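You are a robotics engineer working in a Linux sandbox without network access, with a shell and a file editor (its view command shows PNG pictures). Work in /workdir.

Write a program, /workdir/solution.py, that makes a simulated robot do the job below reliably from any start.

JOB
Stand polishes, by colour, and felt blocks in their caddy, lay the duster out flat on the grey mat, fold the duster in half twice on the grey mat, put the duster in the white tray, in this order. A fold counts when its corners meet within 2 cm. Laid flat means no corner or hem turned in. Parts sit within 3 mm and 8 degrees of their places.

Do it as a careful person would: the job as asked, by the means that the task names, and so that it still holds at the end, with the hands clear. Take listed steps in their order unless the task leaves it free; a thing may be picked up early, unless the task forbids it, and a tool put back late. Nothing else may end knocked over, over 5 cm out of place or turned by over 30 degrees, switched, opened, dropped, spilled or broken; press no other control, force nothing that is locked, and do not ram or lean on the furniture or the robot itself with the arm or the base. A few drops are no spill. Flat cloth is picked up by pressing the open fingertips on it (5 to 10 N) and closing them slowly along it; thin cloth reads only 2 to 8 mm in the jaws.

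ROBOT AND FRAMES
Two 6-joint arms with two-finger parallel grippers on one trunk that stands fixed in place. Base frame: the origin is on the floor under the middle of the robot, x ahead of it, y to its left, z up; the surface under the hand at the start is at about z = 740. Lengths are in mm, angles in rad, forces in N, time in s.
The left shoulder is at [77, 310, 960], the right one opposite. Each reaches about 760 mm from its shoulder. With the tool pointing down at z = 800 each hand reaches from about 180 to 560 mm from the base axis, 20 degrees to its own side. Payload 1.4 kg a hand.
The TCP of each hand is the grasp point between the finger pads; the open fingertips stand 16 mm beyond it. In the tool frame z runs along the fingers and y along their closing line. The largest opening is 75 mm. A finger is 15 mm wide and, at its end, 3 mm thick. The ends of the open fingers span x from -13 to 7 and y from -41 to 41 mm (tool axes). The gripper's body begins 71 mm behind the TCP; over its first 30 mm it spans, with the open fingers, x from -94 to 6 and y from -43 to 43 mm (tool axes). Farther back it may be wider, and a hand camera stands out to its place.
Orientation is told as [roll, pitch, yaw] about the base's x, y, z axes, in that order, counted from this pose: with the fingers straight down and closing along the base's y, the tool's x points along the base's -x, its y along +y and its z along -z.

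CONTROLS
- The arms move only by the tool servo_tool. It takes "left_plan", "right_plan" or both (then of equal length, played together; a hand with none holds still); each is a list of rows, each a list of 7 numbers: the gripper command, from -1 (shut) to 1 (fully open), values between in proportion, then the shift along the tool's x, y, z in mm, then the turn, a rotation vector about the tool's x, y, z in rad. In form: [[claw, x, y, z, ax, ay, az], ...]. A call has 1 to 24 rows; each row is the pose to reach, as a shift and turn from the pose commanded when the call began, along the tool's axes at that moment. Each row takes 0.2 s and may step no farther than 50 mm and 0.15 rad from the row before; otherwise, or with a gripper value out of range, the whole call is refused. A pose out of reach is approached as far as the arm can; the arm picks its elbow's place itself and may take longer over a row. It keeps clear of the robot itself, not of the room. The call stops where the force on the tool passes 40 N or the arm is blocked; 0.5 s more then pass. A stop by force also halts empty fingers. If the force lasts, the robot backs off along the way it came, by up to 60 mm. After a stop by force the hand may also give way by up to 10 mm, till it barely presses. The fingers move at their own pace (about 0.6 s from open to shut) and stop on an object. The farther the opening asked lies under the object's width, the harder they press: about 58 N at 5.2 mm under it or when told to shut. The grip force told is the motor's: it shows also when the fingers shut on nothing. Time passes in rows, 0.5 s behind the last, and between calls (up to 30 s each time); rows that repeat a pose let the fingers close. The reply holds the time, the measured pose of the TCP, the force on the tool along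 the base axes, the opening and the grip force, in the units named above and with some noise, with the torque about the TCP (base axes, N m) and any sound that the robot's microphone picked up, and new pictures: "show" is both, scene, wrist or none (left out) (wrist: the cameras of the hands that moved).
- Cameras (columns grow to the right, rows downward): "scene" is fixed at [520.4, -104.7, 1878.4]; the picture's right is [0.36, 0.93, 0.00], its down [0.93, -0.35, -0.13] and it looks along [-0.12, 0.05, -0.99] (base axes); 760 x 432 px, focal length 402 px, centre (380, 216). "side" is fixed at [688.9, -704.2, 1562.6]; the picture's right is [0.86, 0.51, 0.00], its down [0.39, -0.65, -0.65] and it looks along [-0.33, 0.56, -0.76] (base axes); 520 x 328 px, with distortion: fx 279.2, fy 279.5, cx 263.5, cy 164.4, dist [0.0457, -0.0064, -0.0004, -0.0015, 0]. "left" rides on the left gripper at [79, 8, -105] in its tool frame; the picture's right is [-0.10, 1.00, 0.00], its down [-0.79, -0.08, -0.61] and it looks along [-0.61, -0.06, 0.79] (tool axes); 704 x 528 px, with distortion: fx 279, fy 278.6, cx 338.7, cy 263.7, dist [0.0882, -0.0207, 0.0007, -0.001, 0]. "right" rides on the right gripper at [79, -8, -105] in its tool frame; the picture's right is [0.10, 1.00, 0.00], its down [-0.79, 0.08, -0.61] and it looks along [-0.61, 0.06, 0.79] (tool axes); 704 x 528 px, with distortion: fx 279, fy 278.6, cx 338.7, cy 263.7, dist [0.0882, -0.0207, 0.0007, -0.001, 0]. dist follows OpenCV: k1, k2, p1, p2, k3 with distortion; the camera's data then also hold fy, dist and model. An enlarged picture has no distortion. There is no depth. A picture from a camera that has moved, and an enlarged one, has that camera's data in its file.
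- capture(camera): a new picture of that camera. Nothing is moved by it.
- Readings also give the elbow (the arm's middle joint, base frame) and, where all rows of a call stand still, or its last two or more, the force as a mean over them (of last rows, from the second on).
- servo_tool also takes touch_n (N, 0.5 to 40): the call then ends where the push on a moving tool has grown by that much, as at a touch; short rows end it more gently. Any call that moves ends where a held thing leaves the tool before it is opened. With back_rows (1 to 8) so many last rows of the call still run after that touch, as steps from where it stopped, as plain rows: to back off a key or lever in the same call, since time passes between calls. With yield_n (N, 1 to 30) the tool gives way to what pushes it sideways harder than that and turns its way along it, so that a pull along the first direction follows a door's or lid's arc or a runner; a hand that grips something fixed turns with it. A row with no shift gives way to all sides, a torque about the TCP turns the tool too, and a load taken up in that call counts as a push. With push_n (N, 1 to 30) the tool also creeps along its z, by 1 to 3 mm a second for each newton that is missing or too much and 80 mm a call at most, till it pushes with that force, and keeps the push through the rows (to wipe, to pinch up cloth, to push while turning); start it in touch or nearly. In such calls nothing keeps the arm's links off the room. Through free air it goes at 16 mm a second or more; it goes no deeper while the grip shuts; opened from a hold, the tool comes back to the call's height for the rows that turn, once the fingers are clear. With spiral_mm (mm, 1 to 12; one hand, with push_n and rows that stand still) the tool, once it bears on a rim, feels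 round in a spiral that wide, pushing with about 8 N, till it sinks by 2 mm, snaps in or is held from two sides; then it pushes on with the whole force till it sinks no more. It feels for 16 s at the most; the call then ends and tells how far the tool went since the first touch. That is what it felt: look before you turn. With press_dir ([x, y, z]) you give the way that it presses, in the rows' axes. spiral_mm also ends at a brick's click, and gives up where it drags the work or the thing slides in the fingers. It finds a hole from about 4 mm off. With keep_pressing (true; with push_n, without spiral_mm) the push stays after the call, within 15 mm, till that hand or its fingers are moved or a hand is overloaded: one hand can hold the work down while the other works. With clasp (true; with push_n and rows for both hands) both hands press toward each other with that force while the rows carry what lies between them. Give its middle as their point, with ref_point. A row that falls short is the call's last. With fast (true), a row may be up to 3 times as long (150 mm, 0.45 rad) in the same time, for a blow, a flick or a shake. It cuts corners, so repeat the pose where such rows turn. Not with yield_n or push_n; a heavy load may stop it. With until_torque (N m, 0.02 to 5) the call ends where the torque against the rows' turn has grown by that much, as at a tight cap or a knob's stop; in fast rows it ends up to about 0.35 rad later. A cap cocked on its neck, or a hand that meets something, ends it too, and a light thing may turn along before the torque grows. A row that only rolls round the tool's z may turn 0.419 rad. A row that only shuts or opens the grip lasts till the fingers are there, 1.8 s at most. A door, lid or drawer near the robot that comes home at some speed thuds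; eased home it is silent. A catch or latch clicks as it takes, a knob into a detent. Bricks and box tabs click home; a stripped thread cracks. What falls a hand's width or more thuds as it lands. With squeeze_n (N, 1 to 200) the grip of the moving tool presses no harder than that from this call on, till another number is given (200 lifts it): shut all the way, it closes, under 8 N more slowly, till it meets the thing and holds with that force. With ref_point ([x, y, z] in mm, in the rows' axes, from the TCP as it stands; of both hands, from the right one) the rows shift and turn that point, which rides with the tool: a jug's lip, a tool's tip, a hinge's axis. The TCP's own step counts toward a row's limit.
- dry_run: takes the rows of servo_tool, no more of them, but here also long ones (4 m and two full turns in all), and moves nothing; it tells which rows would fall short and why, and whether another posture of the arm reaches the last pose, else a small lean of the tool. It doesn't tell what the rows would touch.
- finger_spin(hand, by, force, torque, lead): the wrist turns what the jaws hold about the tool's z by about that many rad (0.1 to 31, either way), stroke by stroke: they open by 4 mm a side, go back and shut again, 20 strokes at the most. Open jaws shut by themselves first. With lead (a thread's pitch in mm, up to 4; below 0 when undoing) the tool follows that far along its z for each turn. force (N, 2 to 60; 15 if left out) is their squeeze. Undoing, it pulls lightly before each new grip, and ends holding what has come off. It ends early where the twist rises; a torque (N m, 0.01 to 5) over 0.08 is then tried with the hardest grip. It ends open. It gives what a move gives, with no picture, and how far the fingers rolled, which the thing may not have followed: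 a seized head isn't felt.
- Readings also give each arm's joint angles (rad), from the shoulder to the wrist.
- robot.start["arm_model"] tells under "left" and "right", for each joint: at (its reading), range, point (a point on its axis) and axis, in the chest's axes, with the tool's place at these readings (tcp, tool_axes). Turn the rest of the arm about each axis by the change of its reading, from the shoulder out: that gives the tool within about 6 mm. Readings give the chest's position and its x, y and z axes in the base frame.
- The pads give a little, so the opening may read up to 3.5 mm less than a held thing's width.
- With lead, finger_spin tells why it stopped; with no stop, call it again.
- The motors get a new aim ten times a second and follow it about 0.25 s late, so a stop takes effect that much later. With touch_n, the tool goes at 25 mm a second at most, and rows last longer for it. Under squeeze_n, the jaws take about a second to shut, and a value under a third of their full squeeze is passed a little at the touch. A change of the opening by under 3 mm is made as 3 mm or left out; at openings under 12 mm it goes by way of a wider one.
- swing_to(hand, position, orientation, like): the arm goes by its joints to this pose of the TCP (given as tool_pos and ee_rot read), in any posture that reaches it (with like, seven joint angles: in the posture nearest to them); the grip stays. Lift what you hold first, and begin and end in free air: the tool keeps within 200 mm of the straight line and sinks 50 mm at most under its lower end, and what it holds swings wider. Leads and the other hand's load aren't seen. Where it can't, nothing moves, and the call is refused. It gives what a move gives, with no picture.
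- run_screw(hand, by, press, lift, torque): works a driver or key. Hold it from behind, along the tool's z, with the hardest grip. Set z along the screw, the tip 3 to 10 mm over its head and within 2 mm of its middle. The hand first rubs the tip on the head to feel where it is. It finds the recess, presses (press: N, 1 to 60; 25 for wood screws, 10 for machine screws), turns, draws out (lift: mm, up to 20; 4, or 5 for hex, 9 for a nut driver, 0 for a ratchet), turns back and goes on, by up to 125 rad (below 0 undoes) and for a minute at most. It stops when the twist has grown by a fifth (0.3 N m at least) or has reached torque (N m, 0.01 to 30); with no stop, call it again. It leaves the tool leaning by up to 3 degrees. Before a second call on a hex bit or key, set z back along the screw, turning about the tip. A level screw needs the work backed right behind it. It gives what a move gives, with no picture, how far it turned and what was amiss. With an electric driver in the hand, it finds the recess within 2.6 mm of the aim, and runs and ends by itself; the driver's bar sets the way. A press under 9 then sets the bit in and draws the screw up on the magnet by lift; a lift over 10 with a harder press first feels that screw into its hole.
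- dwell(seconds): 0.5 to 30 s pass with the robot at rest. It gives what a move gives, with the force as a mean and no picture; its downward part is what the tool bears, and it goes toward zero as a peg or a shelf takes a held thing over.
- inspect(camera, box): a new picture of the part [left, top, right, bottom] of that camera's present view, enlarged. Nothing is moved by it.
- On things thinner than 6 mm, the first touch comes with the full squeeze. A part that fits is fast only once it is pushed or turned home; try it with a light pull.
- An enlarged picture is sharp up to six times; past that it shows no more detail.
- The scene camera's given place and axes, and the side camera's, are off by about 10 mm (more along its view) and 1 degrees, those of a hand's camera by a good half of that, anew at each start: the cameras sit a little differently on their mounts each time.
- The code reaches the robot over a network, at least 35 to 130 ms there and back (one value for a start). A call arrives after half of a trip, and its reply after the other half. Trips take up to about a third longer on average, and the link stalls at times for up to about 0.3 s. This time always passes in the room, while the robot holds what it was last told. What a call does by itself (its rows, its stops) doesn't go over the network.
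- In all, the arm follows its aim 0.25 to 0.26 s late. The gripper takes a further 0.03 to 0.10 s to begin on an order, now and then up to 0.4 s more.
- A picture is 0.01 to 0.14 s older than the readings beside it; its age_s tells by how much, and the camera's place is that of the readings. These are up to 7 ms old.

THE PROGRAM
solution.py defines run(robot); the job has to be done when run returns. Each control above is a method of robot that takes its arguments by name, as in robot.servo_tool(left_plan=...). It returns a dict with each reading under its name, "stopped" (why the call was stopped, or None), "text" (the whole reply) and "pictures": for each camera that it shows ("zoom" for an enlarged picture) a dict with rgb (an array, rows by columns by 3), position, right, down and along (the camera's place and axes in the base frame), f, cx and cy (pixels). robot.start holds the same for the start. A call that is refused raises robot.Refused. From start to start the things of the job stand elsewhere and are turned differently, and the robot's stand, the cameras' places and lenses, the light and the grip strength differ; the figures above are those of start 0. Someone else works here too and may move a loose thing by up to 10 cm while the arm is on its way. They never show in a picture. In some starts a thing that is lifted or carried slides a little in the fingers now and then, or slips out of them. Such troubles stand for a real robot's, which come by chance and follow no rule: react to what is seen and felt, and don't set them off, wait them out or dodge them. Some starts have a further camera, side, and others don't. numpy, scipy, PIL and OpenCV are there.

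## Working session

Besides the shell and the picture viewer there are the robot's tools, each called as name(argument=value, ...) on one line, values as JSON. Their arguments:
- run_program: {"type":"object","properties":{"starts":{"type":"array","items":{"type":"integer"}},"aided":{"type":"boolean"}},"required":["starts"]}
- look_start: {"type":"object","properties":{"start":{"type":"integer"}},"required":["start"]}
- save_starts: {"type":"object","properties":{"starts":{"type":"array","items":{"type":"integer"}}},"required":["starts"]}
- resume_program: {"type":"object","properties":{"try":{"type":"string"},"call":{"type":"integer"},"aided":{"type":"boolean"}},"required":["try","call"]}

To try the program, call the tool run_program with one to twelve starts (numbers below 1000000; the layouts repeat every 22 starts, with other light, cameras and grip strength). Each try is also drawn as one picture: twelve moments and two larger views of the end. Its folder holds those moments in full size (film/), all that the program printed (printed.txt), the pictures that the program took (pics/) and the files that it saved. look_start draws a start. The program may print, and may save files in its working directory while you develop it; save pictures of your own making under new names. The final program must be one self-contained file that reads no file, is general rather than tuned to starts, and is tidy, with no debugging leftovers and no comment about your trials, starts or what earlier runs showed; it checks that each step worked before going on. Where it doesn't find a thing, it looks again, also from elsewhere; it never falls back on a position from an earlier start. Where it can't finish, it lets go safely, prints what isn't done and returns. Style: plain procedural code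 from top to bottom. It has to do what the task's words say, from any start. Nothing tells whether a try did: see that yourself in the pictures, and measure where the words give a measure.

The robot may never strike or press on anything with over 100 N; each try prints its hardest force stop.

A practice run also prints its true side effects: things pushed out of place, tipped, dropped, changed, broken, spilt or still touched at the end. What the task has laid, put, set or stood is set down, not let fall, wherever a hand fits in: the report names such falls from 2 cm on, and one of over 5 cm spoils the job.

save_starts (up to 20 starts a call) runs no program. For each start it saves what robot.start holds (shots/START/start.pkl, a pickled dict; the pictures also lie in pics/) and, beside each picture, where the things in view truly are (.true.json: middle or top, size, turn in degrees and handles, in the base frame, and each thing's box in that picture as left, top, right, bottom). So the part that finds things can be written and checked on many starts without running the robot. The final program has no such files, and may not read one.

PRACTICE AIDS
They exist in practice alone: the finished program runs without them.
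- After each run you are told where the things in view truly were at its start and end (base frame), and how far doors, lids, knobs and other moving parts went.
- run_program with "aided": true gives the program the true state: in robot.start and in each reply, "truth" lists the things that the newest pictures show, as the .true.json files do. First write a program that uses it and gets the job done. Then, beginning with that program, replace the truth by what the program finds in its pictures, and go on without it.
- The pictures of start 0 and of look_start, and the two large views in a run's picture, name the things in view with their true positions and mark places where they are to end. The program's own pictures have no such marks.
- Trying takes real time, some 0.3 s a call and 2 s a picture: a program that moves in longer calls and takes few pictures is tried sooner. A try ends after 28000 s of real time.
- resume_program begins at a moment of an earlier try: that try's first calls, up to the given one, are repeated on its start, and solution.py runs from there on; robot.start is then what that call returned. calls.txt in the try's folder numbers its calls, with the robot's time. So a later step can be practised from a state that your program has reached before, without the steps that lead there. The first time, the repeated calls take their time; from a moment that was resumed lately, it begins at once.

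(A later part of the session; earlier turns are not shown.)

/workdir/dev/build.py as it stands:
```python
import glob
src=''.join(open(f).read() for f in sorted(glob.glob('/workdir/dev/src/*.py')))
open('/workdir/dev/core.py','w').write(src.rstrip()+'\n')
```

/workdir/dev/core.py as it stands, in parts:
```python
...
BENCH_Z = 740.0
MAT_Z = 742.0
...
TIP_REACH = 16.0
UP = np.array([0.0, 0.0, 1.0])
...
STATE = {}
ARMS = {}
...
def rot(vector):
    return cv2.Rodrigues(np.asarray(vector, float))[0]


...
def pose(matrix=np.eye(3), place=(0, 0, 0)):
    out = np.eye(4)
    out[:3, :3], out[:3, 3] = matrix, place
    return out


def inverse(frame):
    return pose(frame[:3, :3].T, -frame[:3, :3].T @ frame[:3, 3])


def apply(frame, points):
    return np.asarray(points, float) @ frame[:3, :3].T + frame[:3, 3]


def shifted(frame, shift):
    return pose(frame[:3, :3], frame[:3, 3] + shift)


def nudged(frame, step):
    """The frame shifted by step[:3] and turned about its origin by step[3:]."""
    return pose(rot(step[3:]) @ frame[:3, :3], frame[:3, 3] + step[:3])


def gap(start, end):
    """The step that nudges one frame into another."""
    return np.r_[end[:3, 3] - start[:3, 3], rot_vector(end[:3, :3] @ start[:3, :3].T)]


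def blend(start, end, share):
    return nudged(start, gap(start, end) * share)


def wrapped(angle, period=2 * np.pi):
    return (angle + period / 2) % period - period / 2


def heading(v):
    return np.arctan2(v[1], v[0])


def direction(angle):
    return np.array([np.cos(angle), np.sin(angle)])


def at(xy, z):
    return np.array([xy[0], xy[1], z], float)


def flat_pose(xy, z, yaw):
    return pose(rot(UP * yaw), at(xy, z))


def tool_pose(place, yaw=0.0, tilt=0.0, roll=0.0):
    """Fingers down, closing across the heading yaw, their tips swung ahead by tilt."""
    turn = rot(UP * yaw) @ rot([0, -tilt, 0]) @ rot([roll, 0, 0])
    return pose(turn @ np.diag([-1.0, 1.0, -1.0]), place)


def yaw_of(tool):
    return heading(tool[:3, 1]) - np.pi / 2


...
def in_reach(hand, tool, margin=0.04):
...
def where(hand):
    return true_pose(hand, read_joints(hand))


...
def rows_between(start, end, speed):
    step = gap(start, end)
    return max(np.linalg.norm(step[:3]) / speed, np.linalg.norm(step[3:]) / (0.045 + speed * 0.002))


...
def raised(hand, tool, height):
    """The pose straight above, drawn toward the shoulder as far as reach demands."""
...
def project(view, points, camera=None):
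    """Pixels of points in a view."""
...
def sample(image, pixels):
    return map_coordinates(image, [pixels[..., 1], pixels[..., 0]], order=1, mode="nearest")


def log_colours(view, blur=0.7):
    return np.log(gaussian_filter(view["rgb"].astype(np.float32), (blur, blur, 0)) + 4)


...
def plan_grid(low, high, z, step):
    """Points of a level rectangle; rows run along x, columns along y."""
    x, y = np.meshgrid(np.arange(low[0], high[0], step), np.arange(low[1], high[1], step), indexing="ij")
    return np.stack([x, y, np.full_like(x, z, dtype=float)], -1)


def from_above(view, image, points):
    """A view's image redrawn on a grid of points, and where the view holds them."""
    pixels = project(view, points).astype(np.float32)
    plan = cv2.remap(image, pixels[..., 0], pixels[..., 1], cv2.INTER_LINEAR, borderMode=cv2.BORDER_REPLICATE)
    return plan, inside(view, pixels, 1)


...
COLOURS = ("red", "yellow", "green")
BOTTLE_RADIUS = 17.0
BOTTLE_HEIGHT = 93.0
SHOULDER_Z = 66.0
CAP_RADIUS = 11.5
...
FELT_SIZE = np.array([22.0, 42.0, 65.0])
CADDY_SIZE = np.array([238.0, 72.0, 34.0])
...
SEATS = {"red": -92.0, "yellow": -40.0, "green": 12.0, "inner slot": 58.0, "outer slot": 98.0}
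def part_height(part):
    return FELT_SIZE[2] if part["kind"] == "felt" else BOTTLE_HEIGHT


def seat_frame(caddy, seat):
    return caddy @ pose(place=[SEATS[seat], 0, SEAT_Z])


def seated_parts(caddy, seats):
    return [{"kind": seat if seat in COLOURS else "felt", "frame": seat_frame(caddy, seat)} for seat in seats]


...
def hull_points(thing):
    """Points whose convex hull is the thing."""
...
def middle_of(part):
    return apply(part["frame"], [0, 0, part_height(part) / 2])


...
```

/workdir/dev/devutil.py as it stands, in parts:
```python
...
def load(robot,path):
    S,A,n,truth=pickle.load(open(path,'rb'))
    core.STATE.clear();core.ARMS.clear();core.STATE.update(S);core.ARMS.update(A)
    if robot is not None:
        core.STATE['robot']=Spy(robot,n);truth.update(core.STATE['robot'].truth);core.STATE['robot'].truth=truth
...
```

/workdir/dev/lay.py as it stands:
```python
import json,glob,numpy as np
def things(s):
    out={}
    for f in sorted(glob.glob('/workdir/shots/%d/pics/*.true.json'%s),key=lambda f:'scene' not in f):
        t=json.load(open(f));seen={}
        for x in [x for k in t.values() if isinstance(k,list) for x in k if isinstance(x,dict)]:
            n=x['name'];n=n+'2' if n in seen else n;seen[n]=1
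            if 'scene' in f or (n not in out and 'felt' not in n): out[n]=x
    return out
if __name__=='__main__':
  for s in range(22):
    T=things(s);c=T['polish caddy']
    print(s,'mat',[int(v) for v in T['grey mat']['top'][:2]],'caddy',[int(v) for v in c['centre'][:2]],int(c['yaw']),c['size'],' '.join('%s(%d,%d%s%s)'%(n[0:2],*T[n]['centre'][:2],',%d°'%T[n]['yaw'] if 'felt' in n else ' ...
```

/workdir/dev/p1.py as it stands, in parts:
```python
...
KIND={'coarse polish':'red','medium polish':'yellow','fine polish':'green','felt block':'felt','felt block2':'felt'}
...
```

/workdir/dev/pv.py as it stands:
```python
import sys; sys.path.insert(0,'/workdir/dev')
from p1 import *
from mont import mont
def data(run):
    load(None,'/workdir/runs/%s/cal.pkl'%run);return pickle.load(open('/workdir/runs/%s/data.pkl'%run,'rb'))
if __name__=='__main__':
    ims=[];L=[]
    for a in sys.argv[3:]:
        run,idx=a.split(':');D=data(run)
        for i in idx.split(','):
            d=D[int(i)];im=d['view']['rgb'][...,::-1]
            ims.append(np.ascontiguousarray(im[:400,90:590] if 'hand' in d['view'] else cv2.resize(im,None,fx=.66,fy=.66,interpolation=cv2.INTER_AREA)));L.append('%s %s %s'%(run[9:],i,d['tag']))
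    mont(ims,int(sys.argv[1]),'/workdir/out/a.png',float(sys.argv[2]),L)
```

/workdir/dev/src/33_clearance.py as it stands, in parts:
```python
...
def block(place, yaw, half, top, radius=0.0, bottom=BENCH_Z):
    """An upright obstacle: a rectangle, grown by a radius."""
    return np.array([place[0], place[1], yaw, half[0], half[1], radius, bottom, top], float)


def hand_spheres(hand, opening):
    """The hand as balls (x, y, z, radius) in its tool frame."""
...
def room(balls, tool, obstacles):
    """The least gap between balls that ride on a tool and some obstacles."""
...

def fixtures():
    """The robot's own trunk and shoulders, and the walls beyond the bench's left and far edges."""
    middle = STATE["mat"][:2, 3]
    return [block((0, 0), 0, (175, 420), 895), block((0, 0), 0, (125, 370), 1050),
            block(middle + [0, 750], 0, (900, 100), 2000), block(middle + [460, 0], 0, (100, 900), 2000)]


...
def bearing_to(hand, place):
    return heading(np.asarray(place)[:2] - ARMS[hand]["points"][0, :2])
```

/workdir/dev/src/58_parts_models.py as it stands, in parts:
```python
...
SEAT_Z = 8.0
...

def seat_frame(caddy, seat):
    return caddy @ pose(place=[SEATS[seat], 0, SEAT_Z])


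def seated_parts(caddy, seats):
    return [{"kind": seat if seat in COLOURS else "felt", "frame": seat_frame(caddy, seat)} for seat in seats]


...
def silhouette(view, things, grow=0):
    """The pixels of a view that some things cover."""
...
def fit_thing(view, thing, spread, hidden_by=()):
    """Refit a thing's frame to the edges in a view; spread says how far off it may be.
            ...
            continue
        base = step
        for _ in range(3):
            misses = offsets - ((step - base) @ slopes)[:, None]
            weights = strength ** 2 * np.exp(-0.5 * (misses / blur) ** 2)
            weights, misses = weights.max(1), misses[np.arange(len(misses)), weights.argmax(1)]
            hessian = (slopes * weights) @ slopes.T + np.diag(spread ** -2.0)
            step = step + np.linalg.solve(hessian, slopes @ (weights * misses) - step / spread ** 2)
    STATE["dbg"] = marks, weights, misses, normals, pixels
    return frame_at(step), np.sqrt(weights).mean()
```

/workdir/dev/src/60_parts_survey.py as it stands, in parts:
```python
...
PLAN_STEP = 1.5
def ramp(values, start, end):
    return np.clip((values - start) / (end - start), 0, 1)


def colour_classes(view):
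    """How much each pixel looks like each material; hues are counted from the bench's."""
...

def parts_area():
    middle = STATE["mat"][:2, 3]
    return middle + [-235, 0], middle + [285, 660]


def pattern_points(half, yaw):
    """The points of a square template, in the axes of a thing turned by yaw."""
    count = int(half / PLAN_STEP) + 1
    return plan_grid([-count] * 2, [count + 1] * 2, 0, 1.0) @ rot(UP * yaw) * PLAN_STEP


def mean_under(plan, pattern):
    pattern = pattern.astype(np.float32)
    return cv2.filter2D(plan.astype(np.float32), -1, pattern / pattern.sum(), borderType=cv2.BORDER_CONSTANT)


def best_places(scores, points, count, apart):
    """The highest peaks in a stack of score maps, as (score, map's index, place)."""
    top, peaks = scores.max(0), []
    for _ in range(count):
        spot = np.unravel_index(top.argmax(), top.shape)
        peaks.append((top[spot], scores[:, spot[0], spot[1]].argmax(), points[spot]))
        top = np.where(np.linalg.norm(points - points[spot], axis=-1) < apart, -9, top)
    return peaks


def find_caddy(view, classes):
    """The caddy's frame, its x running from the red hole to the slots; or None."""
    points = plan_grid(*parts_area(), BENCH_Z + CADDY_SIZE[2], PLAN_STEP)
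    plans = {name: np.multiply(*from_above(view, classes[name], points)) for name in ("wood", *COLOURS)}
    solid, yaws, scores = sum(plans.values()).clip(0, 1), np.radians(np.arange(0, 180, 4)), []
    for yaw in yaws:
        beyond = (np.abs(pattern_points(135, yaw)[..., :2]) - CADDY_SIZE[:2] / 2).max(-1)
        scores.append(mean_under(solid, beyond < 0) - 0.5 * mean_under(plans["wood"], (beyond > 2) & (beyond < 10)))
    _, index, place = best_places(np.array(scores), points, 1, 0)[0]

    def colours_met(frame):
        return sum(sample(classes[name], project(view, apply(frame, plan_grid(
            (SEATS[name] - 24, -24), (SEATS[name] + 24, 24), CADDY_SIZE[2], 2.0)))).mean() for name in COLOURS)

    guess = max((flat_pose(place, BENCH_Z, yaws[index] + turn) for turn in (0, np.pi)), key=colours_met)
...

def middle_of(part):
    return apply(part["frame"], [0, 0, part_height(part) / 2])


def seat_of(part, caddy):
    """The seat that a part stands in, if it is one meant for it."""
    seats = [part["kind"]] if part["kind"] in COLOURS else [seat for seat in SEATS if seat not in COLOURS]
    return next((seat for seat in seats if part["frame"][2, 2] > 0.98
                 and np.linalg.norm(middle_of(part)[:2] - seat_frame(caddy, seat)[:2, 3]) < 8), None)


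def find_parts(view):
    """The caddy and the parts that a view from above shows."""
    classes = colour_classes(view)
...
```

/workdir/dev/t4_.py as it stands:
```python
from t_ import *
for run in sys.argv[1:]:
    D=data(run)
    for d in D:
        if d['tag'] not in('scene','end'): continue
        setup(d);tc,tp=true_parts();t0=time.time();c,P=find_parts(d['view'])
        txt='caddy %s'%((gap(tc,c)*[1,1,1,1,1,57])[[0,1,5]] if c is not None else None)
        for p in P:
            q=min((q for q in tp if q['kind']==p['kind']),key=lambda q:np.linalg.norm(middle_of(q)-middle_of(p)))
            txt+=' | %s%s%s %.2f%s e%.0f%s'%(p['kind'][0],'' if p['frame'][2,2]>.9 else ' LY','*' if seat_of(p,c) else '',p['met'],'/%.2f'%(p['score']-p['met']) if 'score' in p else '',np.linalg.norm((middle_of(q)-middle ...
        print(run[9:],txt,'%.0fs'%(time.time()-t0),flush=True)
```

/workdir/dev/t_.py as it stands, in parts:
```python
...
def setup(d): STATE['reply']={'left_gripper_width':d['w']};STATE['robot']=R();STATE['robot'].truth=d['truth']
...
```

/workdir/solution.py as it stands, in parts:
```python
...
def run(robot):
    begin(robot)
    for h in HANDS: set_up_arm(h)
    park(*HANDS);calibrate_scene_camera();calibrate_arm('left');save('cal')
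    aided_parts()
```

```bash
cd /workdir/dev; cat > src/62_parts_planning.py <<'E'
# ---------------------------------------------------------------- planning how to move a part

UPRIGHT_TILTS = (0.4, 0.5, 0.3, 0.6, 0.2, 0.7, 0.1, 0.8, 0.0, -0.15, -0.3)
# Angles between the fingers and a toppled part: to stand it up, and only to turn it.
RIGHTING_TILTS = (-0.8, 1.05, -0.9, 1.15)
LYING_TILTS = (-1.2, 1.9, -0.9, 2.2, -1.5, 1.6)
TAKE_PLAY = 16.0
PUT_PLAY = 7.0
HOVER = 45.0


def stands(frame):
    return frame[2, 2] > 0.8


def part_blocks(part):
    """A part as obstacles."""
    frame, middle = part["frame"], middle_of(part)
    if not stands(frame):
        reach = np.abs(hull_points(part) - middle) @ np.abs(UP)
        half = np.abs((hull_points(part) - middle) @ rot(UP * heading(frame[:3, 2]))).max(0)
        return [block(middle, heading(frame[:3, 2]), half[:2], middle[2] + reach.max())]
    place, yaw, foot = frame[:2, 3], heading(frame[:3, 0]), frame[2, 3]
    if part["kind"] == "felt":
        return [block(place, yaw, FELT_SIZE[:2] / 2, foot + FELT_SIZE[2])]
    top = apply(frame, [0, 0, BOTTLE_HEIGHT])
    return [block(place, 0, (0, 0), foot + SHOULDER_Z + 4, BOTTLE_RADIUS), block(top, 0, (0, 0), top[2], CAP_RADIUS)]


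def obstacles_of(caddy, parts):
    """All that the left hand has to keep clear of."""
    body = block(caddy[:2, 3], heading(caddy[:3, 0]), CADDY_SIZE[:2] / 2, BENCH_Z + CADDY_SIZE[2])
    return fixtures() + [body] + [thing for part in parts for thing in part_blocks(part)]


def part_balls(part):
    """A part as balls (x, y, z, radius) in its own frame."""
    if part["kind"] == "felt":
        return np.array([(x, y, z, 6) for x in (-6, 6) for y in (-16, 0, 16) for z in (5, 25, 45, 60)], float)
    rim = [(*12 * direction(angle), 5, 6) for angle in np.arange(8) * np.pi / 4]
    return np.array(rim + [(0, 0, z, BOTTLE_RADIUS + 1) for z in (20, 40, 60)] + [(0, 0, 82, 13)])


def grips_on(part, goal):
    """Ways to hold a part on its way to a goal: its width in the jaws, their tilt, and tool poses in its frame."""
    if part["kind"] == "felt":
        shapes = [(*FELT_SIZE[:2], np.radians([90, -90])), (*FELT_SIZE[1::-1], np.radians([0, 180]))]
    else:
        shapes = [(2 * BOTTLE_RADIUS, 2 * BOTTLE_RADIUS, np.radians(np.arange(0, 360, 15)))]
    upright = stands(part["frame"])
    tilts = UPRIGHT_TILTS if upright else RIGHTING_TILTS if stands(goal) else LYING_TILTS
    height = (55 if part["kind"] == "felt" else 62) - (0 if upright else 14)
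    for tilt, (span, thickness, turns) in itertools.product(tilts, shapes):
        off_axis = 0 if upright else np.sign(tilt) * min(0, thickness / 2 - TIP_REACH - 3)
        yield span, tilt, [tool_pose(at(off_axis * direction(turn), height), turn, tilt) for turn in turns]


def best_grip(frame, grips, opening, obstacles):
    """The roomiest grip on a part at a frame from which the hand can also rise; (merit, tool) or None."""
    balls, choices = hand_spheres("left", opening), []
    for tool in (frame @ grip for grip in grips):
        twist = abs(wrapped(yaw_of(tool) - bearing_to("left", tool[:3, 3])))
        over = shifted(tool, UP * HOVER)
        if twist < 2.2 and abs(tool[2, 1]) < 0.12 and tool[2, 2] < -0.3:
            tips = room(balls[balls[:, 2] > -10], tool, obstacles)
            rest = min(room(balls[balls[:, 2] <= -10], tool, obstacles + [bench_block()]), room(balls, over, obstacles))
            if tips > 1 and rest > 3:
                choices.append((min(3 * tips + 4, rest, 16) - 3 * twist, tool, over))
    for merit, tool, over in sorted(choices, key=lambda choice: -choice[0]):
        if in_reach("left", over, 0.06) and in_reach("left", tool, 0.06):
            return merit, tool
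    return None


def plan_move(part, goal, obstacles):
    """How best to take a part and set it down at a goal; or None."""
    best = None
    for span, tilt, grips in grips_on(part, goal):
        put = best_grip(goal, grips, span + PUT_PLAY, obstacles)
        take = put and best_grip(part["frame"], grips, span + TAKE_PLAY, obstacles)
        if take:
            merit = min(put[0], take[0]) - 5 * abs(tilt - 0.4) * stands(part["frame"])
            if best is None or merit > best["merit"]:
                best = {"merit": merit, "take": take[1], "put": put[1], "span": span, "part": part}
            if merit > 9:
                break
    return best


def spare_spots(obstacles):
    """Free places on the mat where a part can wait."""
    spots = [at([ahead, STATE["mat"][1, 3] + aside], MAT_Z) for ahead in (385, 330) for aside in (70, 130, 0)]
    return [spot for spot in spots if room(np.array([[0, 0, 40, 55.0]]), pose(place=spot), obstacles) > 0]


def goals_for(part, caddy, free_seats, obstacles):
    """Where a part may go next, as (seat, frame): first into the caddy, else to the mat for a better grip."""
    spots, frame = spare_spots(obstacles), part["frame"]
    if stands(frame):
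        seats = [seat for seat in free_seats if (seat if seat in COLOURS else "felt") == part["kind"]]
        seats.sort(key=lambda seat: -np.linalg.norm(seat_frame(caddy, seat)[:2, 3] - ARMS["left"]["points"][0, :2]))
        waiting = any(np.linalg.norm(spot - frame[:3, 3]) < 15 for spot in spots) or part["kind"] != "felt"
        return ([(seat, seat_frame(caddy, seat)) for seat in seats],
                [(None, flat_pose(spot, MAT_Z, heading(caddy[:3, 0]))) for spot in spots[:3] if not waiting])
    rise = UP * (middle_of(part)[2] - hull_points(part)[:, 2].min())
    turns = [rot(UP * (bearing_to("left", spot) + np.pi - heading(frame[:3, 2]))) @ frame[:3, :3] for spot in spots]
    return ([(None, flat_pose(spot, MAT_Z, yaw)) for spot in spots[:2] for yaw in (0, 0.8, 1.6, 2.4)],
            [(None, pose(turn, spot + rise - turn[:, 2] * part_height(part) / 2)) for spot, turn in zip(spots, turns)])


def next_move(loose, caddy, filled):
    """Choose the next move: the low felt blocks go before the bottles, and the bottle beside them last."""
    free_seats, moves = [seat for seat in SEATS if seat not in filled], []
    for kind, rank in itertools.product(("felt", "yellow", "red", "green"), (0, 1)):
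        for part in (part for part in loose if part["kind"] == kind):
            others = [other for other in loose if other is not part] + seated_parts(caddy, filled)
            obstacles = obstacles_of(caddy, others)
            for seat, goal in goals_for(part, caddy, free_seats, obstacles)[rank]:
                plan = plan_move(part, goal, obstacles)
                if plan:
                    moves.append(dict(plan, seat=seat, goal=goal, others=others))
                    if plan["merit"] > 3:
                        return moves[-1]
    return max(moves, key=lambda plan: plan["merit"], default=None)


def turning_path(hand, start, end):
    """Poses in a straight line whose heading turns the way that the wrist can."""
    twists = [wrapped(yaw_of(tool) - bearing_to(hand, tool[:3, 3])) for tool in (start, end)]
    swing = twists[1] - twists[0] + wrapped(bearing_to(hand, end[:3, 3]) - bearing_to(hand, start[:3, 3]))
    unswung = nudged(end, np.r_[0, 0, 0, -UP * swing])
    turn = np.linalg.norm(gap(start, unswung)[3:])
    count = int(max(np.linalg.norm(end[:3, 3] - start[:3, 3]) / 15, abs(swing) / 0.1, turn / 0.1, 1))
    return [nudged(blend(start, unswung, share), np.r_[0, 0, 0, UP * swing * share])
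            for share in np.linspace(0, 1, count + 1)[1:]]


def route(hand, start, end, balls, obstacles):
    """The lowest way up, across and down that stays in reach and clear of obstacles; failing that, the roomiest."""
    lowest, ways = max(start[2, 3], end[2, 3]), []
    obstacles = obstacles + [bench_block()]
    slack = [max(0, 11 - room(balls, tool, obstacles)) for tool in (start, end)]
    for rise in range(0, 181, 15):
        stops = [start, raised(hand, start, lowest + rise), raised(hand, end, lowest + rise), end]
        legs = [turning_path(hand, a, b) for a, b in zip(stops, stops[1:])]
        least = min(room(balls, tool, obstacles) + extra
                    for leg, extra in zip(legs, (slack[0], 0, slack[1])) for tool in leg)
        path = [tool for leg in legs for tool in (*leg[2:-1:3], leg[-1])]
        ways.append((least - 30 * (least < -20 or not all(in_reach(hand, tool, 0.0) for tool in path)), path))
        if ways[-1][0] > 9:
            break
    return max(ways, key=lambda way: way[0])[1]


E
python3 - <<'E'
import re
p='/workdir/dev/src/33_clearance.py';s=open(p).read()
s=s.replace('def fixtures():','def bench_block():\n    return block((0, 0), 0, (2000, 2000), BENCH_Z, bottom=0)\n\n\ndef fixtures():');open(p,'w').write(s)
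p='/workdir/dev/src/62_parts_planning.py';s=open(p).read()
s=s.replace('''        reach = np.abs(hull_points(part) - middle) @ np.abs(UP)
''','').replace('middle[2] + reach.max())]','middle[2] + half[2])]');open(p,'w').write(s)
E
python3 build.py
cat > t6_.py <<'E'
from p1 import *
from lay import things
import time
load(None,'/workdir/runs/051_start5/cal.pkl');ARMS['left']['errors'][:]=0
def world(s):
    T=things(s);STATE['mat']=flat_pose(T['grey mat']['top'],742,0);c=T['polish caddy']
    return flat_pose(c['centre'],740,np.radians(c['yaw'])),[{'kind':KIND[n],'frame':flat_pose(T[n]['centre'],T[n]['centre'][2]-T[n]['size'][2]/2+.3,np.radians(T[n]['yaw']))} for n in KIND if n in T]
def sim(caddy,loose,filled):
    txt=''
    for k in range(9):
        if not loose: break
        pl=next_move(loose,caddy,filled)
        if pl is None: txt+=' STUCK %s'%[p['kind'] for p in loose];break
        p=pl['part'];hold=inverse(pl['take'])@p['frame'];pb=part_balls(p);ob=obstacles_of(caddy,pl['others'])
        balls=np.vstack([hand_spheres('left',pl['span']),np.c_[apply(hold,pb[:,:3]),pb[:,3]]])
        a=shifted(pl['take'],UP*12);path=route('left',a,shifted(pl['put'],UP*40),balls,ob)
        r=min(room(balls,t,ob) for t in path);ok=all(in_reach('left',t,0) for t in path)
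        txt+=' %s>%s(m%.0f t%.1f w%d r%.0f h%.0f%s)'%(p['kind'][0],(pl['seat'] or ('MAT' if stands(pl['goal']) else 'LIE'))[:3],pl['merit'],np.arcsin(-pl['put'][2,0]),pl['span'],r,max(t[2,3] for t in path)-pl['take'][2,3],'' if ok else ' UNREACH')
        if pl['seat']: filled=filled+[pl['seat']];loose=[o for o in loose if o is not p]
        else: p['frame']=pl['put']@hold
    return txt
if __name__=='__main__':
  for s in map(int,sys.argv[1:]):
    t0=time.time();c,l=world(s);print(s,sim(c,l,[]),'%.0fs'%(time.time()-t0),flush=True)
E
export OMP_NUM_THREADS=1; python3 t6_.py $(seq 0 10) > /tmp/a.txt & python3 t6_.py $(seq 11 21) > /tmp/b.txt; wait; cat /tmp/a.txt /tmp/b.txt
```

```text
Traceback (most recent call last):
  File "/workdir/dev/t6_.py", line 23, in <module>
    for s in map(int,sys.argv[1:]):
                     ^^^
NameError: name 'sys' is not defined. Did you forget to import 'sys'?
Traceback (most recent call last):
  File "/workdir/dev/t6_.py", line 23, in <module>
    for s in map(int,sys.argv[1:]):
                     ^^^
NameError: name 'sys' is not defined. Did you forget to import 'sys'?
```

```bash
cd /workdir/dev; sed -i 's/^import time$/import time,sys/' t6_.py; export OMP_NUM_THREADS=1; python3 t6_.py $(seq 0 10) > /tmp/a.txt & python3 t6_.py $(seq 11 21) > /tmp/b.txt; wait; cat /tmp/a.txt /tmp/b.txt | sed 's/ w34//g; s/ r[0-9][0-9] / /g'
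```

```text
0  f>out(m10 t0.4 w42 h108) f>inn(m12 t0.4 w42 h108) y>yel(m16 t0.4 h108) r>red(m12 t0.4 h48) g>gre(m13 t0.4 h48) 5s
1  f>inn(m14 t0.4 w22 h48) f>out(m9 t-0.0 w42 h108) y>yel(m14 t0.4 h48) r>red(m14 t0.4 h93) g>gre(m12 t0.4 h93) 5s
2  f>out(m15 t0.4 w22 h78) f>inn(m3 t0.3 w22 h108) y>yel(m13 t0.4 h48) r>red(m13 t0.4 h48) g>gre(m12 t0.4 h123) 5s
3  f>inn(m12 t0.3 w22 h48) f>out(m4 t0.3 w22 h48) y>yel(m16 t0.4 h47) r>red(m9 t0.6 h78) g>gre(m11 t0.5 h93) 9s
4  f>out(m14 t0.4 w22 h108) f>inn(m3 t0.3 w22 h108) y>yel(m16 t0.4 h48) r>red(m13 t0.4 h108) g>gre(m12 t0.4 h48) 4s
5  f>inn(m15 t0.4 w22 h108) f>out(m12 t0.4 w42 h108) y>yel(m16 t0.4 h48) r>red(m14 t0.4 h48) g>gre(m13 t0.4 h48) 3s
6  f>out(m12 t0.4 w22 h48) f>inn(m6 t-0.3 w42 h78 UNREACH) y>yel(m16 t0.4 h48) r>red(m12 t0.4 h48) g>gre(m13 t0.4 h48) 8s
7  f>inn(m13 t0.4 w22 r9 h48) f>out(m9 t0.2 w42 h48) y>yel(m15 t0.5 h93) r>red(m6 t0.7 h108) g>gre(m13 t0.4 h48) 4s
8  f>out(m13 t0.4 w22 h48) f>inn(m11 t0.4 w42 h78) y>yel(m15 t0.4 h48) r>red(m13 t0.4 h78) g>gre(m12 t0.4 h93) 2s
9  f>inn(m13 t0.4 w22 h48) f>out(m13 t0.4 w42 h108) y>yel(m15 t0.4 h93) r>red(m11 t0.4 h108) g>gre(m13 t0.4 h48) 4s
10  f>out(m12 t0.4 w22 h48) f>inn(m10 t0.3 w42 h78) y>yel(m14 t0.4 h48) r>red(m12 t0.4 h108) g>gre(m12 t0.4 h93) 3s
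11  f>out(m11 t0.5 w42 h48) f>inn(m5 t0.4 w42 h108) y>yel(m16 t0.4 h48) r>red(m13 t0.4 h48) g>gre(m14 t0.4 h123) 4s
12  f>out(m9 t0.7 w22 h108) f>inn(m12 t0.4 w42 h108) y>yel(m16 t0.4 h48) r>red(m12 t0.4 h48) g>gre(m12 t0.4 h108) 5s
13  f>out(m13 t0.7 w42 h48) f>inn(m11 t0.6 w42 h48) y>yel(m14 t0.4 h108) r>red(m13 t0.4 h48) g>gre(m15 t0.4 h123) 4s
14  f>out(m12 t0.4 w22 h108) f>inn(m12 t0.4 w42 h48) y>yel(m16 t0.4 h48) r>red(m12 t0.4 h108) g>gre(m13 t0.4 h93) 4s
15  f>out(m15 t0.4 w22 h48) f>inn(m10 t0.4 w42 r9 h78) y>yel(m16 t0.4 h48) r>red(m12 t0.4 r9 h108) g>gre(m13 t0.4 h48) 3s
16  f>out(m13 t0.4 w22 h108) f>inn(m8 t-0.3 w42 h108) y>yel(m15 t0.4 h78) r>red(m13 t0.4 h108) g>gre(m12 t0.4 h123) 6s
17  f>inn(m12 t0.4 w22 h108) f>out(m4 t0.3 w22 h78) y>yel(m16 t0.4 h48) r>red(m9 t0.4 h48) g>gre(m11 t0.5 h93) 7s
18  f>out(m15 t0.4 w22 h48) f>inn(m3 t0.3 w22 h108) y>yel(m16 t0.4 h48) r>red(m8 t0.6 h48) g>gre(m8 t0.7 h48) 8s
19  f>inn(m14 t0.4 w22 h48) f>out(m9 t0.1 w42 h106) y>yel(m16 t0.4 h93) r>red(m14 t0.4 h108) g>gre(m13 t0.4 h93) 4s
20  f>out(m13 t0.4 w22 h108) f>inn(m12 t0.4 w42 h48) y>yel(m16 t0.4 h48) r>red(m12 t0.4 h48) g>gre(m14 t0.4 h48) 2s
21  f>inn(m13 t0.4 w22 r9 h48) f>out(m12 t0.4 w42 h108) y>yel(m16 t0.4 h48) r>red(m5 t0.7 h108) g>gre(m12 t0.5 h48) 4s
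```

```bash
cd /workdir/dev; python3 - <<'E'
p='/workdir/dev/src/62_parts_planning.py';s=open(p).read()
i=s.index('def route(')
s=s[:i]+'''def route(hand, start, end, balls, obstacles):
    """The lowest way up, across and down that stays in reach and clear of obstacles; failing that, the roomiest."""
    obstacles, ways = obstacles + [bench_block()], []
    slack = [max(0, 11 - room(balls, tool, obstacles)) for tool in (start, end)]
    for height in max(start[2, 3], end[2, 3]) + np.arange(0, 181, 15):
        first, last = raised(hand, start, height), raised(hand, end, height)
        across = [raised(hand, tool, height) for tool in turning_path(hand, first, last)[2:-1:3]]
        path = [start, first, *across, last, end]
        extras = [slack[0], *[0] * (len(across) + 1), slack[1]]
        ways.append((min(room(balls, blend(a, b, share), obstacles) + extra for a, b, extra in zip(path, path[1:], extras)
                         for share in np.linspace(0, 1, int(rows_between(a, b, 12)) + 2)), path[1:]))
        if ways[-1][0] > 9:
            break
    return max(ways, key=lambda way: way[0])[1]


'''
open(p,'w').write(s)

p='/workdir/dev/src/58_parts_models.py';s=open(p).read()
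s=s.replace('    STATE["dbg"] = marks, weights, misses, normals, pixels\n','')
s=s.replace('''def seat_frame(caddy, seat):''','''def middle_of(part):
    return apply(part["frame"], [0, 0, part_height(part) / 2])


def stands(frame):
    return frame[2, 2] > 0.8


def kind_for(seat):
    return seat if seat in COLOURS else "felt"


def seat_frame(caddy, seat):''').replace('''{"kind": seat if seat in COLOURS else "felt", "frame": seat_frame(caddy, seat)} for seat in seats''','''{"kind": kind_for(seat), "frame": seat_frame(caddy, seat)} for seat in seats''')
s=s.rstrip('\n')+'\n\n\n'
open(p,'w').write(s)
p='/workdir/dev/src/62_parts_planning.py';s=open(p).read()
s=s.replace('''def stands(frame):
    return frame[2, 2] > 0.8


''','').replace('(seat if seat in COLOURS else "felt") == part["kind"]','kind_for(seat) == part["kind"]');open(p,'w').write(s)

p='/workdir/dev/src/60_parts_survey.py';s=open(p).read()
i=s.index('def parts_area')
s=s[:i]+'''def parts_area():
    middle = STATE["mat"][:2, 3]
    return middle + [-235, -40], middle + [260, 660]


def pattern_points(half, yaw, step=PLAN_STEP):
    """The points of a square template, in the axes of a thing turned by yaw."""
    count = int(half / step) + 1
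    return plan_grid([-count] * 2, [count + 1] * 2, 0, 1.0) @ rot(UP * yaw) * step


def mean_under(plan, pattern):
    pattern = pattern.astype(np.float32)
    return cv2.filter2D(plan.astype(np.float32), -1, pattern / pattern.sum(), borderType=cv2.BORDER_CONSTANT)


def best_places(scores, points, least, apart):
    """Up to four peaks over a least score in a stack of score maps, as (score, map's index, place)."""
    top = scores.max(0)
    for _ in range(4):
        spot = np.unravel_index(top.argmax(), top.shape)
        if top[spot] > least:
            yield top[spot], scores[:, spot[0], spot[1]].argmax(), points[spot]
        top = np.where(np.linalg.norm(points - points[spot], axis=-1) < apart, -9, top)


def find_caddy(view, classes):
    """The caddy's frame, its x running from the red hole to the slots; or None."""
    step = 2 * PLAN_STEP
    points = plan_grid(*parts_area(), BENCH_Z + CADDY_SIZE[2], step)
    plans = {name: np.multiply(*from_above(view, classes[name], points)) for name in ("wood", *COLOURS)}
    solid, yaws, scores = sum(plans.values()).clip(0, 1), np.radians(np.arange(0, 180, 4)), []
    for yaw in yaws:
        beyond = (np.abs(pattern_points(135, yaw, step)[..., :2]) - CADDY_SIZE[:2] / 2).max(-1)
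        scores.append(mean_under(solid, beyond < 0) - 0.5 * mean_under(plans["wood"], (beyond > 2) & (beyond < 10)))

    def colours_met(frame):
        return sum(sample(classes[name], project(view, apply(frame, plan_grid(
            (SEATS[name] - 24, -24), (SEATS[name] + 24, 24), CADDY_SIZE[2], 2.0)))).mean() for name in COLOURS)

    for _, index, place in best_places(np.array(scores), points, 0.2, 15):
        guess = max((flat_pose(place, BENCH_Z, yaws[index] + turn) for turn in (0, np.pi)), key=colours_met)
        frame, met = fit_thing(view, {"kind": "caddy", "frame": guess}, [6, 6, 0.3, 0.001, 0.001, 0.04])
        if met > 0.55 and colours_met(frame) > 0.15:
            return flat_pose(frame[:2, 3], BENCH_Z, heading(frame[:3, 0]))
    return None


def lying_frame(middle, yaw, length, edgewise=False):
    """The frame of a part that lies with its top toward yaw, and its x (or else its y) upright."""
    turn = rot(UP * yaw) @ rot([0, np.pi / 2, 0]) @ rot(UP * np.pi / 2 * edgewise)
    return pose(turn, middle - turn[:, 2] * length / 2)


def refined(view, part):
    """A part with its frame fitted to a view from above, and with the share of its edges met."""
    frame, met = fit_thing(view, part, [3, 3, 0.7, 0.004, 0.004, 0.1])
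    return dict(part, frame=frame, met=met)


def foot_height(place, caddy):
    """How high the foot of a part stands whose top shows at a place: on the bench, in a seat or on the caddy."""
    if (np.abs(apply(inverse(caddy), place)[:2]) > CADDY_SIZE[:2] / 2 + 8).any():
        return [0]
    return [SEAT_Z, CADDY_SIZE[2], 0]


def standing_guesses(view, kind, top, yaw, caddy):
    """Where a standing part may be whose top shows at a place, taken to be as high as on the bench."""
    ray = (top - view["pose"][:3, 3]) / (view["pose"][2, 3] - top[2])
    return [{"kind": kind, "frame": flat_pose(top - ray * foot, BENCH_Z + foot, yaw)} for foot in foot_height(top, caddy)]


def find_bottle(view, classes, colour, caddy):
    """The bottle with a cap of this colour, standing or lying; or None."""
    points = plan_grid(*parts_area(), BENCH_Z + BOTTLE_HEIGHT, PLAN_STEP)
    plan = np.multiply(*from_above(view, classes[colour], points))
    radii = np.linalg.norm(pattern_points(20, 0), axis=-1)
    scores = mean_under(plan, radii < 9) - mean_under(plan, (radii > 15) & (radii < 19))
    body = plan_grid((-1, -12), (0, 13), 0, 3.0)[0][:, None] + np.linspace((0, 0, 4), (0, 0, 70), 20)
    found = []
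    for _, _, cap in best_places(scores[None], points, 0.25, 30):
        low_cap = cap + (cap - view["pose"][:3, 3]) / (view["pose"][2, 3] - cap[2]) * (BOTTLE_HEIGHT - BOTTLE_RADIUS)
        lying = [lying_frame(low_cap - at(38 * direction(yaw), 0), yaw, BOTTLE_HEIGHT) for yaw in np.arange(0, 6.28, 0.1)]
        whites = [sample(classes["white"], project(view, apply(frame, body))).mean() for frame in lying]
        guesses = standing_guesses(view, colour, cap, 0, caddy)
        guesses += [{"kind": colour, "frame": lying[np.argmax(whites)]}] * int(max(whites) > 0.4)
        found += [part for part in (refined(view, guess) for guess in guesses) if part["met"] > 0.52]
        if any(part["met"] > 0.68 for part in found):
            break
    return max(found, key=lambda part: part["met"], default=None)


def felt_faces(view, greys, upright):
    """Places where a felt block's upper face seems to lie, with this axis of it upright."""
    points = plan_grid(*parts_area(), BENCH_Z + FELT_SIZE[upright], PLAN_STEP)
    grey = np.multiply(*from_above(view, greys, points))
    logs = from_above(view, log_colours(view, 1.0), points)[0]
    slopes = np.gradient(2.0 * logs - logs.mean(-1, keepdims=True), axis=(0, 1))
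    yaws = np.radians(np.arange(0, 180, 10))
    edges = [ramp(np.linalg.norm(slopes[0] * float(np.cos(yaw)) + slopes[1] * float(np.sin(yaw)), axis=-1), 0.02, 0.12)
             for yaw in yaws]
    half, scores = np.delete(FELT_SIZE, upright) / 2, []
    for index, yaw in enumerate(yaws):
        offsets = pattern_points(np.linalg.norm(half) + 2, yaw)[..., :2]
        beyond = np.abs(offsets) - half
        sides = [mean_under(edges[(index + 9 * axis) % 18], (np.abs(beyond[..., axis]) < 1.2)
                            & (beyond[..., 1 - axis] < -2) & (offsets[..., axis] * sign > 0))
                 for axis in (0, 1) for sign in (1, -1)]
        scores.append(mean_under(grey, beyond.max(-1) < -1.5) * (np.mean(sides, 0) + np.min(sides, 0)) / 2)
    return [(score, yaws[index], top) for score, index, top in best_places(np.array(scores), points, 0.35, 22)]


def find_felts(view, classes, caddy, others, count):
    """So many felt blocks, standing or lying, apart from some other parts."""
    greys, found, felts = classes["grey"] * ~silhouette(view, others, 1), [], []
    for upright in (2, 1, 0):
        if sum(score > 1.45 for score, _ in felts) >= count:
            break
        for score, yaw, top in felt_faces(view, greys, upright):
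            lying = lying_frame(top - UP * FELT_SIZE[upright] / 2, yaw + np.pi / 2, FELT_SIZE[2], upright == 1)
            guesses = standing_guesses(view, "felt", top, yaw, caddy) if upright == 2 else [{"kind": "felt", "frame": lying}]
            found += [(score + part["met"], part) for part in (refined(view, guess) for guess in guesses)]
        felts = []
        for score, part in sorted(found, key=lambda pair: -pair[0]):
            if score > 1.0 and all(np.linalg.norm(middle_of(part) - middle_of(other)) > 38 for _, other in felts):
                felts.append((score, part))
    return [part for _, part in felts[:count]]


def seat_of(part, caddy):
    """The seat that a part stands in, if it is one meant for it."""
    return next((seat for seat in SEATS if kind_for(seat) == part["kind"] and part["frame"][2, 2] > 0.98
                 and np.linalg.norm(part["frame"][:3, 3] - seat_frame(caddy, seat)[:3, 3]) < 8), None)


def find_parts(view, filled):
    """The caddy, and the parts that a view from above shows besides those in the filled seats."""
    classes = colour_classes(view)
    caddy = find_caddy(view, classes)
    if caddy is None:
        return None, []
    wanted = [kind_for(seat) for seat in SEATS if seat not in filled]
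    bottles = [part for part in (find_bottle(view, classes, colour, caddy) for colour in COLOURS if colour in wanted) if part]
    others = bottles + seated_parts(caddy, filled)
    return caddy, bottles + find_felts(view, classes, caddy, others, wanted.count("felt"))


'''
open(p,'w').write(s)
E
python3 build.py; sed -i "s/find_parts(d\['view'\])/find_parts(d['view'],[])/" t4_.py; export OMP_NUM_THREADS=1; python3 t4_.py 051_start{0,3,5,7} > /tmp/a.txt & python3 t4_.py 051_start{11,13,16,19} > /tmp/b.txt; wait; cat /tmp/a.txt /tmp/b.txt; python3 t6_.py 6 16
```

```text
0 caddy [0.1 1.6 0.3] | r 0.80 e2 | y 0.77 e2 | g 0.81 e3 | f 0.78 e2 -0° | f 0.79 e1 0° 12s
0 caddy [-0.   2.2  0.4] | r 0.82 e2 | y 0.87 e5 | g 0.83 e6 | f* 0.80 e2 0° | f* 0.75 e1 1° 14s
3 caddy [0.  1.7 0.4] | r 0.77 e2 | y 0.81 e3 | g 0.82 e3 | f 0.82 e1 -0° | f 0.78 e1 2° 11s
3 caddy [0.2 1.5 0.5] | r 0.80 e3 | y 0.85 e4 | g 0.85 e5 | f* 0.83 e1 0° | f* 0.72 e1 -1° 16s
5 caddy [ 0.1  1.2 -0.1] | r 0.78 e3 | y 0.77 e3 | g 0.74 e3 | f 0.81 e1 0° | f 0.77 e2 -1° 12s
5 caddy [ 0.   1.2 -0. ] | r 0.77 e8 | y 0.80 e7 | g 0.75 e7 | f* 0.85 e1 0° | f* 0.72 e0 1° 18s
7 caddy [-0.1  1.8  0. ] | r 0.70 e3 | y 0.76 e2 | g 0.76 e4 | f 0.78 e1 -0° | f 0.70 e2 0° 13s
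7 caddy [-0.1  2.   0.1] | r 0.76 e9 | y 0.75 e10 | f 0.70 e5 -0° | f 0.68 e13 1° 16s
11 caddy [1.1 3.1 0.4] | r 0.74 e2 | y 0.70 e2 | g 0.67 e3 | f 0.86 e1 0° | f 0.83 e1 -1° 11s
11 caddy [ 0.2  3.3 -0.2] | r 0.79 e8 | y 0.69 e9 | g 0.71 e9 | f LY 0.64 e26 -72° | f 0.63 e11 4° 23s
13 caddy [ 0.9  1.4 -0.2] | r 0.77 e2 | y 0.74 e2 | g 0.78 e3 | f 0.74 e1 2° | f 0.70 e1 -0° 12s
16 caddy [1.1 0.8 0. ] | r 0.72 e2 | y 0.69 e1 | g 0.78 e3 | f 0.83 e2 -0° | f 0.75 e2 1° 13s
16 caddy [ 0.2  0.8 -0.2] | r 0.88 e3 | y LY 0.77 e1 | f 0.81 e3 1° | f* 0.80 e3 -1° 15s
19 caddy [-0.2  0.6  0.2] | r 0.79 e1 | y 0.78 e1 | g 0.81 e2 | f 0.82 e1 0° | f 0.71 e2 -2° 12s
19 caddy [ 0.3  0.5 -0.4] | r 0.87 e4 | y 0.87 e4 | g 0.84 e4 | f 0.80 e2 1° | f 0.79 e3 -1° 17s
6  f>out(m12 t0.4 w22 r13 h48) f>inn(m6 t-0.3 w42 r12 h63) y>yel(m16 t0.4 w34 r13 h48) r>red(m12 t0.4 w34 r13 h48) g>gre(m13 t0.4 w34 r13 h48) 5s
16  f>out(m13 t0.4 w22 r13 h108) f>inn(m8 t-0.3 w42 r13 h108) y>yel(m15 t0.4 w34 r12 h78) r>red(m13 t0.4 w34 r12 h108) g>gre(m12 t0.4 w34 r13 h123) 4s
```

```bash
cd /workdir/dev; python3 - <<'E'
p='/workdir/dev/src/60_parts_survey.py';s=open(p).read()
i=s.index('def foot_height');j=s.index('def find_bottle')
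s=s[:i]+'''def standing_guess(view, kind, top, yaw, caddy):
    """Where a part stands whose top, were it on the bench, shows at a place: in a seat, on the caddy or beside it."""
    ray = (top - view["pose"][:3, 3]) / (view["pose"][2, 3] - top[2])
    seated, perched = (apply(inverse(caddy), top - ray * foot)[:2] for foot in (SEAT_Z, CADDY_SIZE[2]))
    if any(np.linalg.norm(seated - [x, 0]) < 8 for x in SEATS.values()):
        foot = SEAT_Z
    else:
        foot = CADDY_SIZE[2] * (np.abs(perched) < CADDY_SIZE[:2] / 2 - 5).all()
    return {"kind": kind, "frame": flat_pose(top - ray * foot, BENCH_Z + foot, yaw)}


'''+s[j:]
s=s.replace("guesses = standing_guesses(view, colour, cap, 0, caddy)","guesses = [standing_guess(view, colour, cap, 0, caddy)]")
s=s.replace('''            guesses = standing_guesses(view, "felt", top, yaw, caddy) if upright == 2 else [{"kind": "felt", "frame": lying}]
            found += [(score + part["met"], part) for part in (refined(view, guess) for guess in guesses)]
''','''            part = refined(view, standing_guess(view, "felt", top, yaw, caddy) if upright == 2
                           else {"kind": "felt", "frame": lying})
            found.append((score + part["met"], part))
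''')
open(p,'w').write(s)
E
python3 build.py; cat > t7_.py <<'E'
from t_ import *
import cProfile,pstats
d=data('051_start7')[0];setup(d);print(d['view']['rgb'].shape)
cProfile.run("find_parts(d['view'],[])",'/tmp/p');pstats.Stats('/tmp/p').sort_stats('cumtime').print_stats(22)
E
OMP_NUM_THREADS=1 python3 t7_.py | cut -c1-130 | grep -v '^$' | head -30
```

```text
(432, 760, 3)
Fri Dec 25 04:08:30 2026    /tmp/p
         150911 function calls (150901 primitive calls) in 10.496 seconds
   Ordered by: cumulative time
   List reduced from 249 to 22 due to restriction <22>
   ncalls  tottime  percall  cumtime  percall filename:lineno(function)
        1    0.000    0.000   10.496   10.496 {built-in method builtins.exec}
        1    0.003    0.003   10.496   10.496 <string>:1(<module>)
        1    0.000    0.000   10.492   10.492 /workdir/dev/core.py:1090(find_parts)
      186    0.006    0.000    6.441    0.035 /workdir/dev/core.py:966(mean_under)
      186    6.414    0.034    6.414    0.034 {filter2D}
        1    0.004    0.004    6.398    6.398 /workdir/dev/core.py:1066(find_felts)
        1    0.034    0.034    4.997    4.997 /workdir/dev/core.py:1046(felt_faces)
        8    0.045    0.006    3.451    0.431 /workdir/dev/core.py:890(fit_thing)
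        1    0.020    0.020    2.547    2.547 /workdir/dev/core.py:981(find_caddy)
        7    0.000    0.000    2.418    0.345 /workdir/dev/core.py:1009(refined)
      798    1.811    0.002    1.811    0.002 {built-in method scipy.ndimage._nd_image.geometric_transform}
       24    0.133    0.006    1.637    0.068 /workdir/dev/core.py:877(likeliest_step)
        4    0.000    0.000    1.470    0.367 /workdir/dev/core.py:1097(<genexpr>)
        3    0.004    0.001    1.470    0.490 /workdir/dev/core.py:1026(find_bottle)
       56    0.198    0.004    1.329    0.024 /workdir/dev/core.py:863(edge_peaks)
        6    0.000    0.000    1.025    0.171 /workdir/dev/core.py:1040(<genexpr>)
      702    0.005    0.000    0.720    0.001 /workdir/dev/core.py:482(sample)
      100    0.471    0.005    0.471    0.005 {built-in method scipy.ndimage._nd_image.correlate1d}
```

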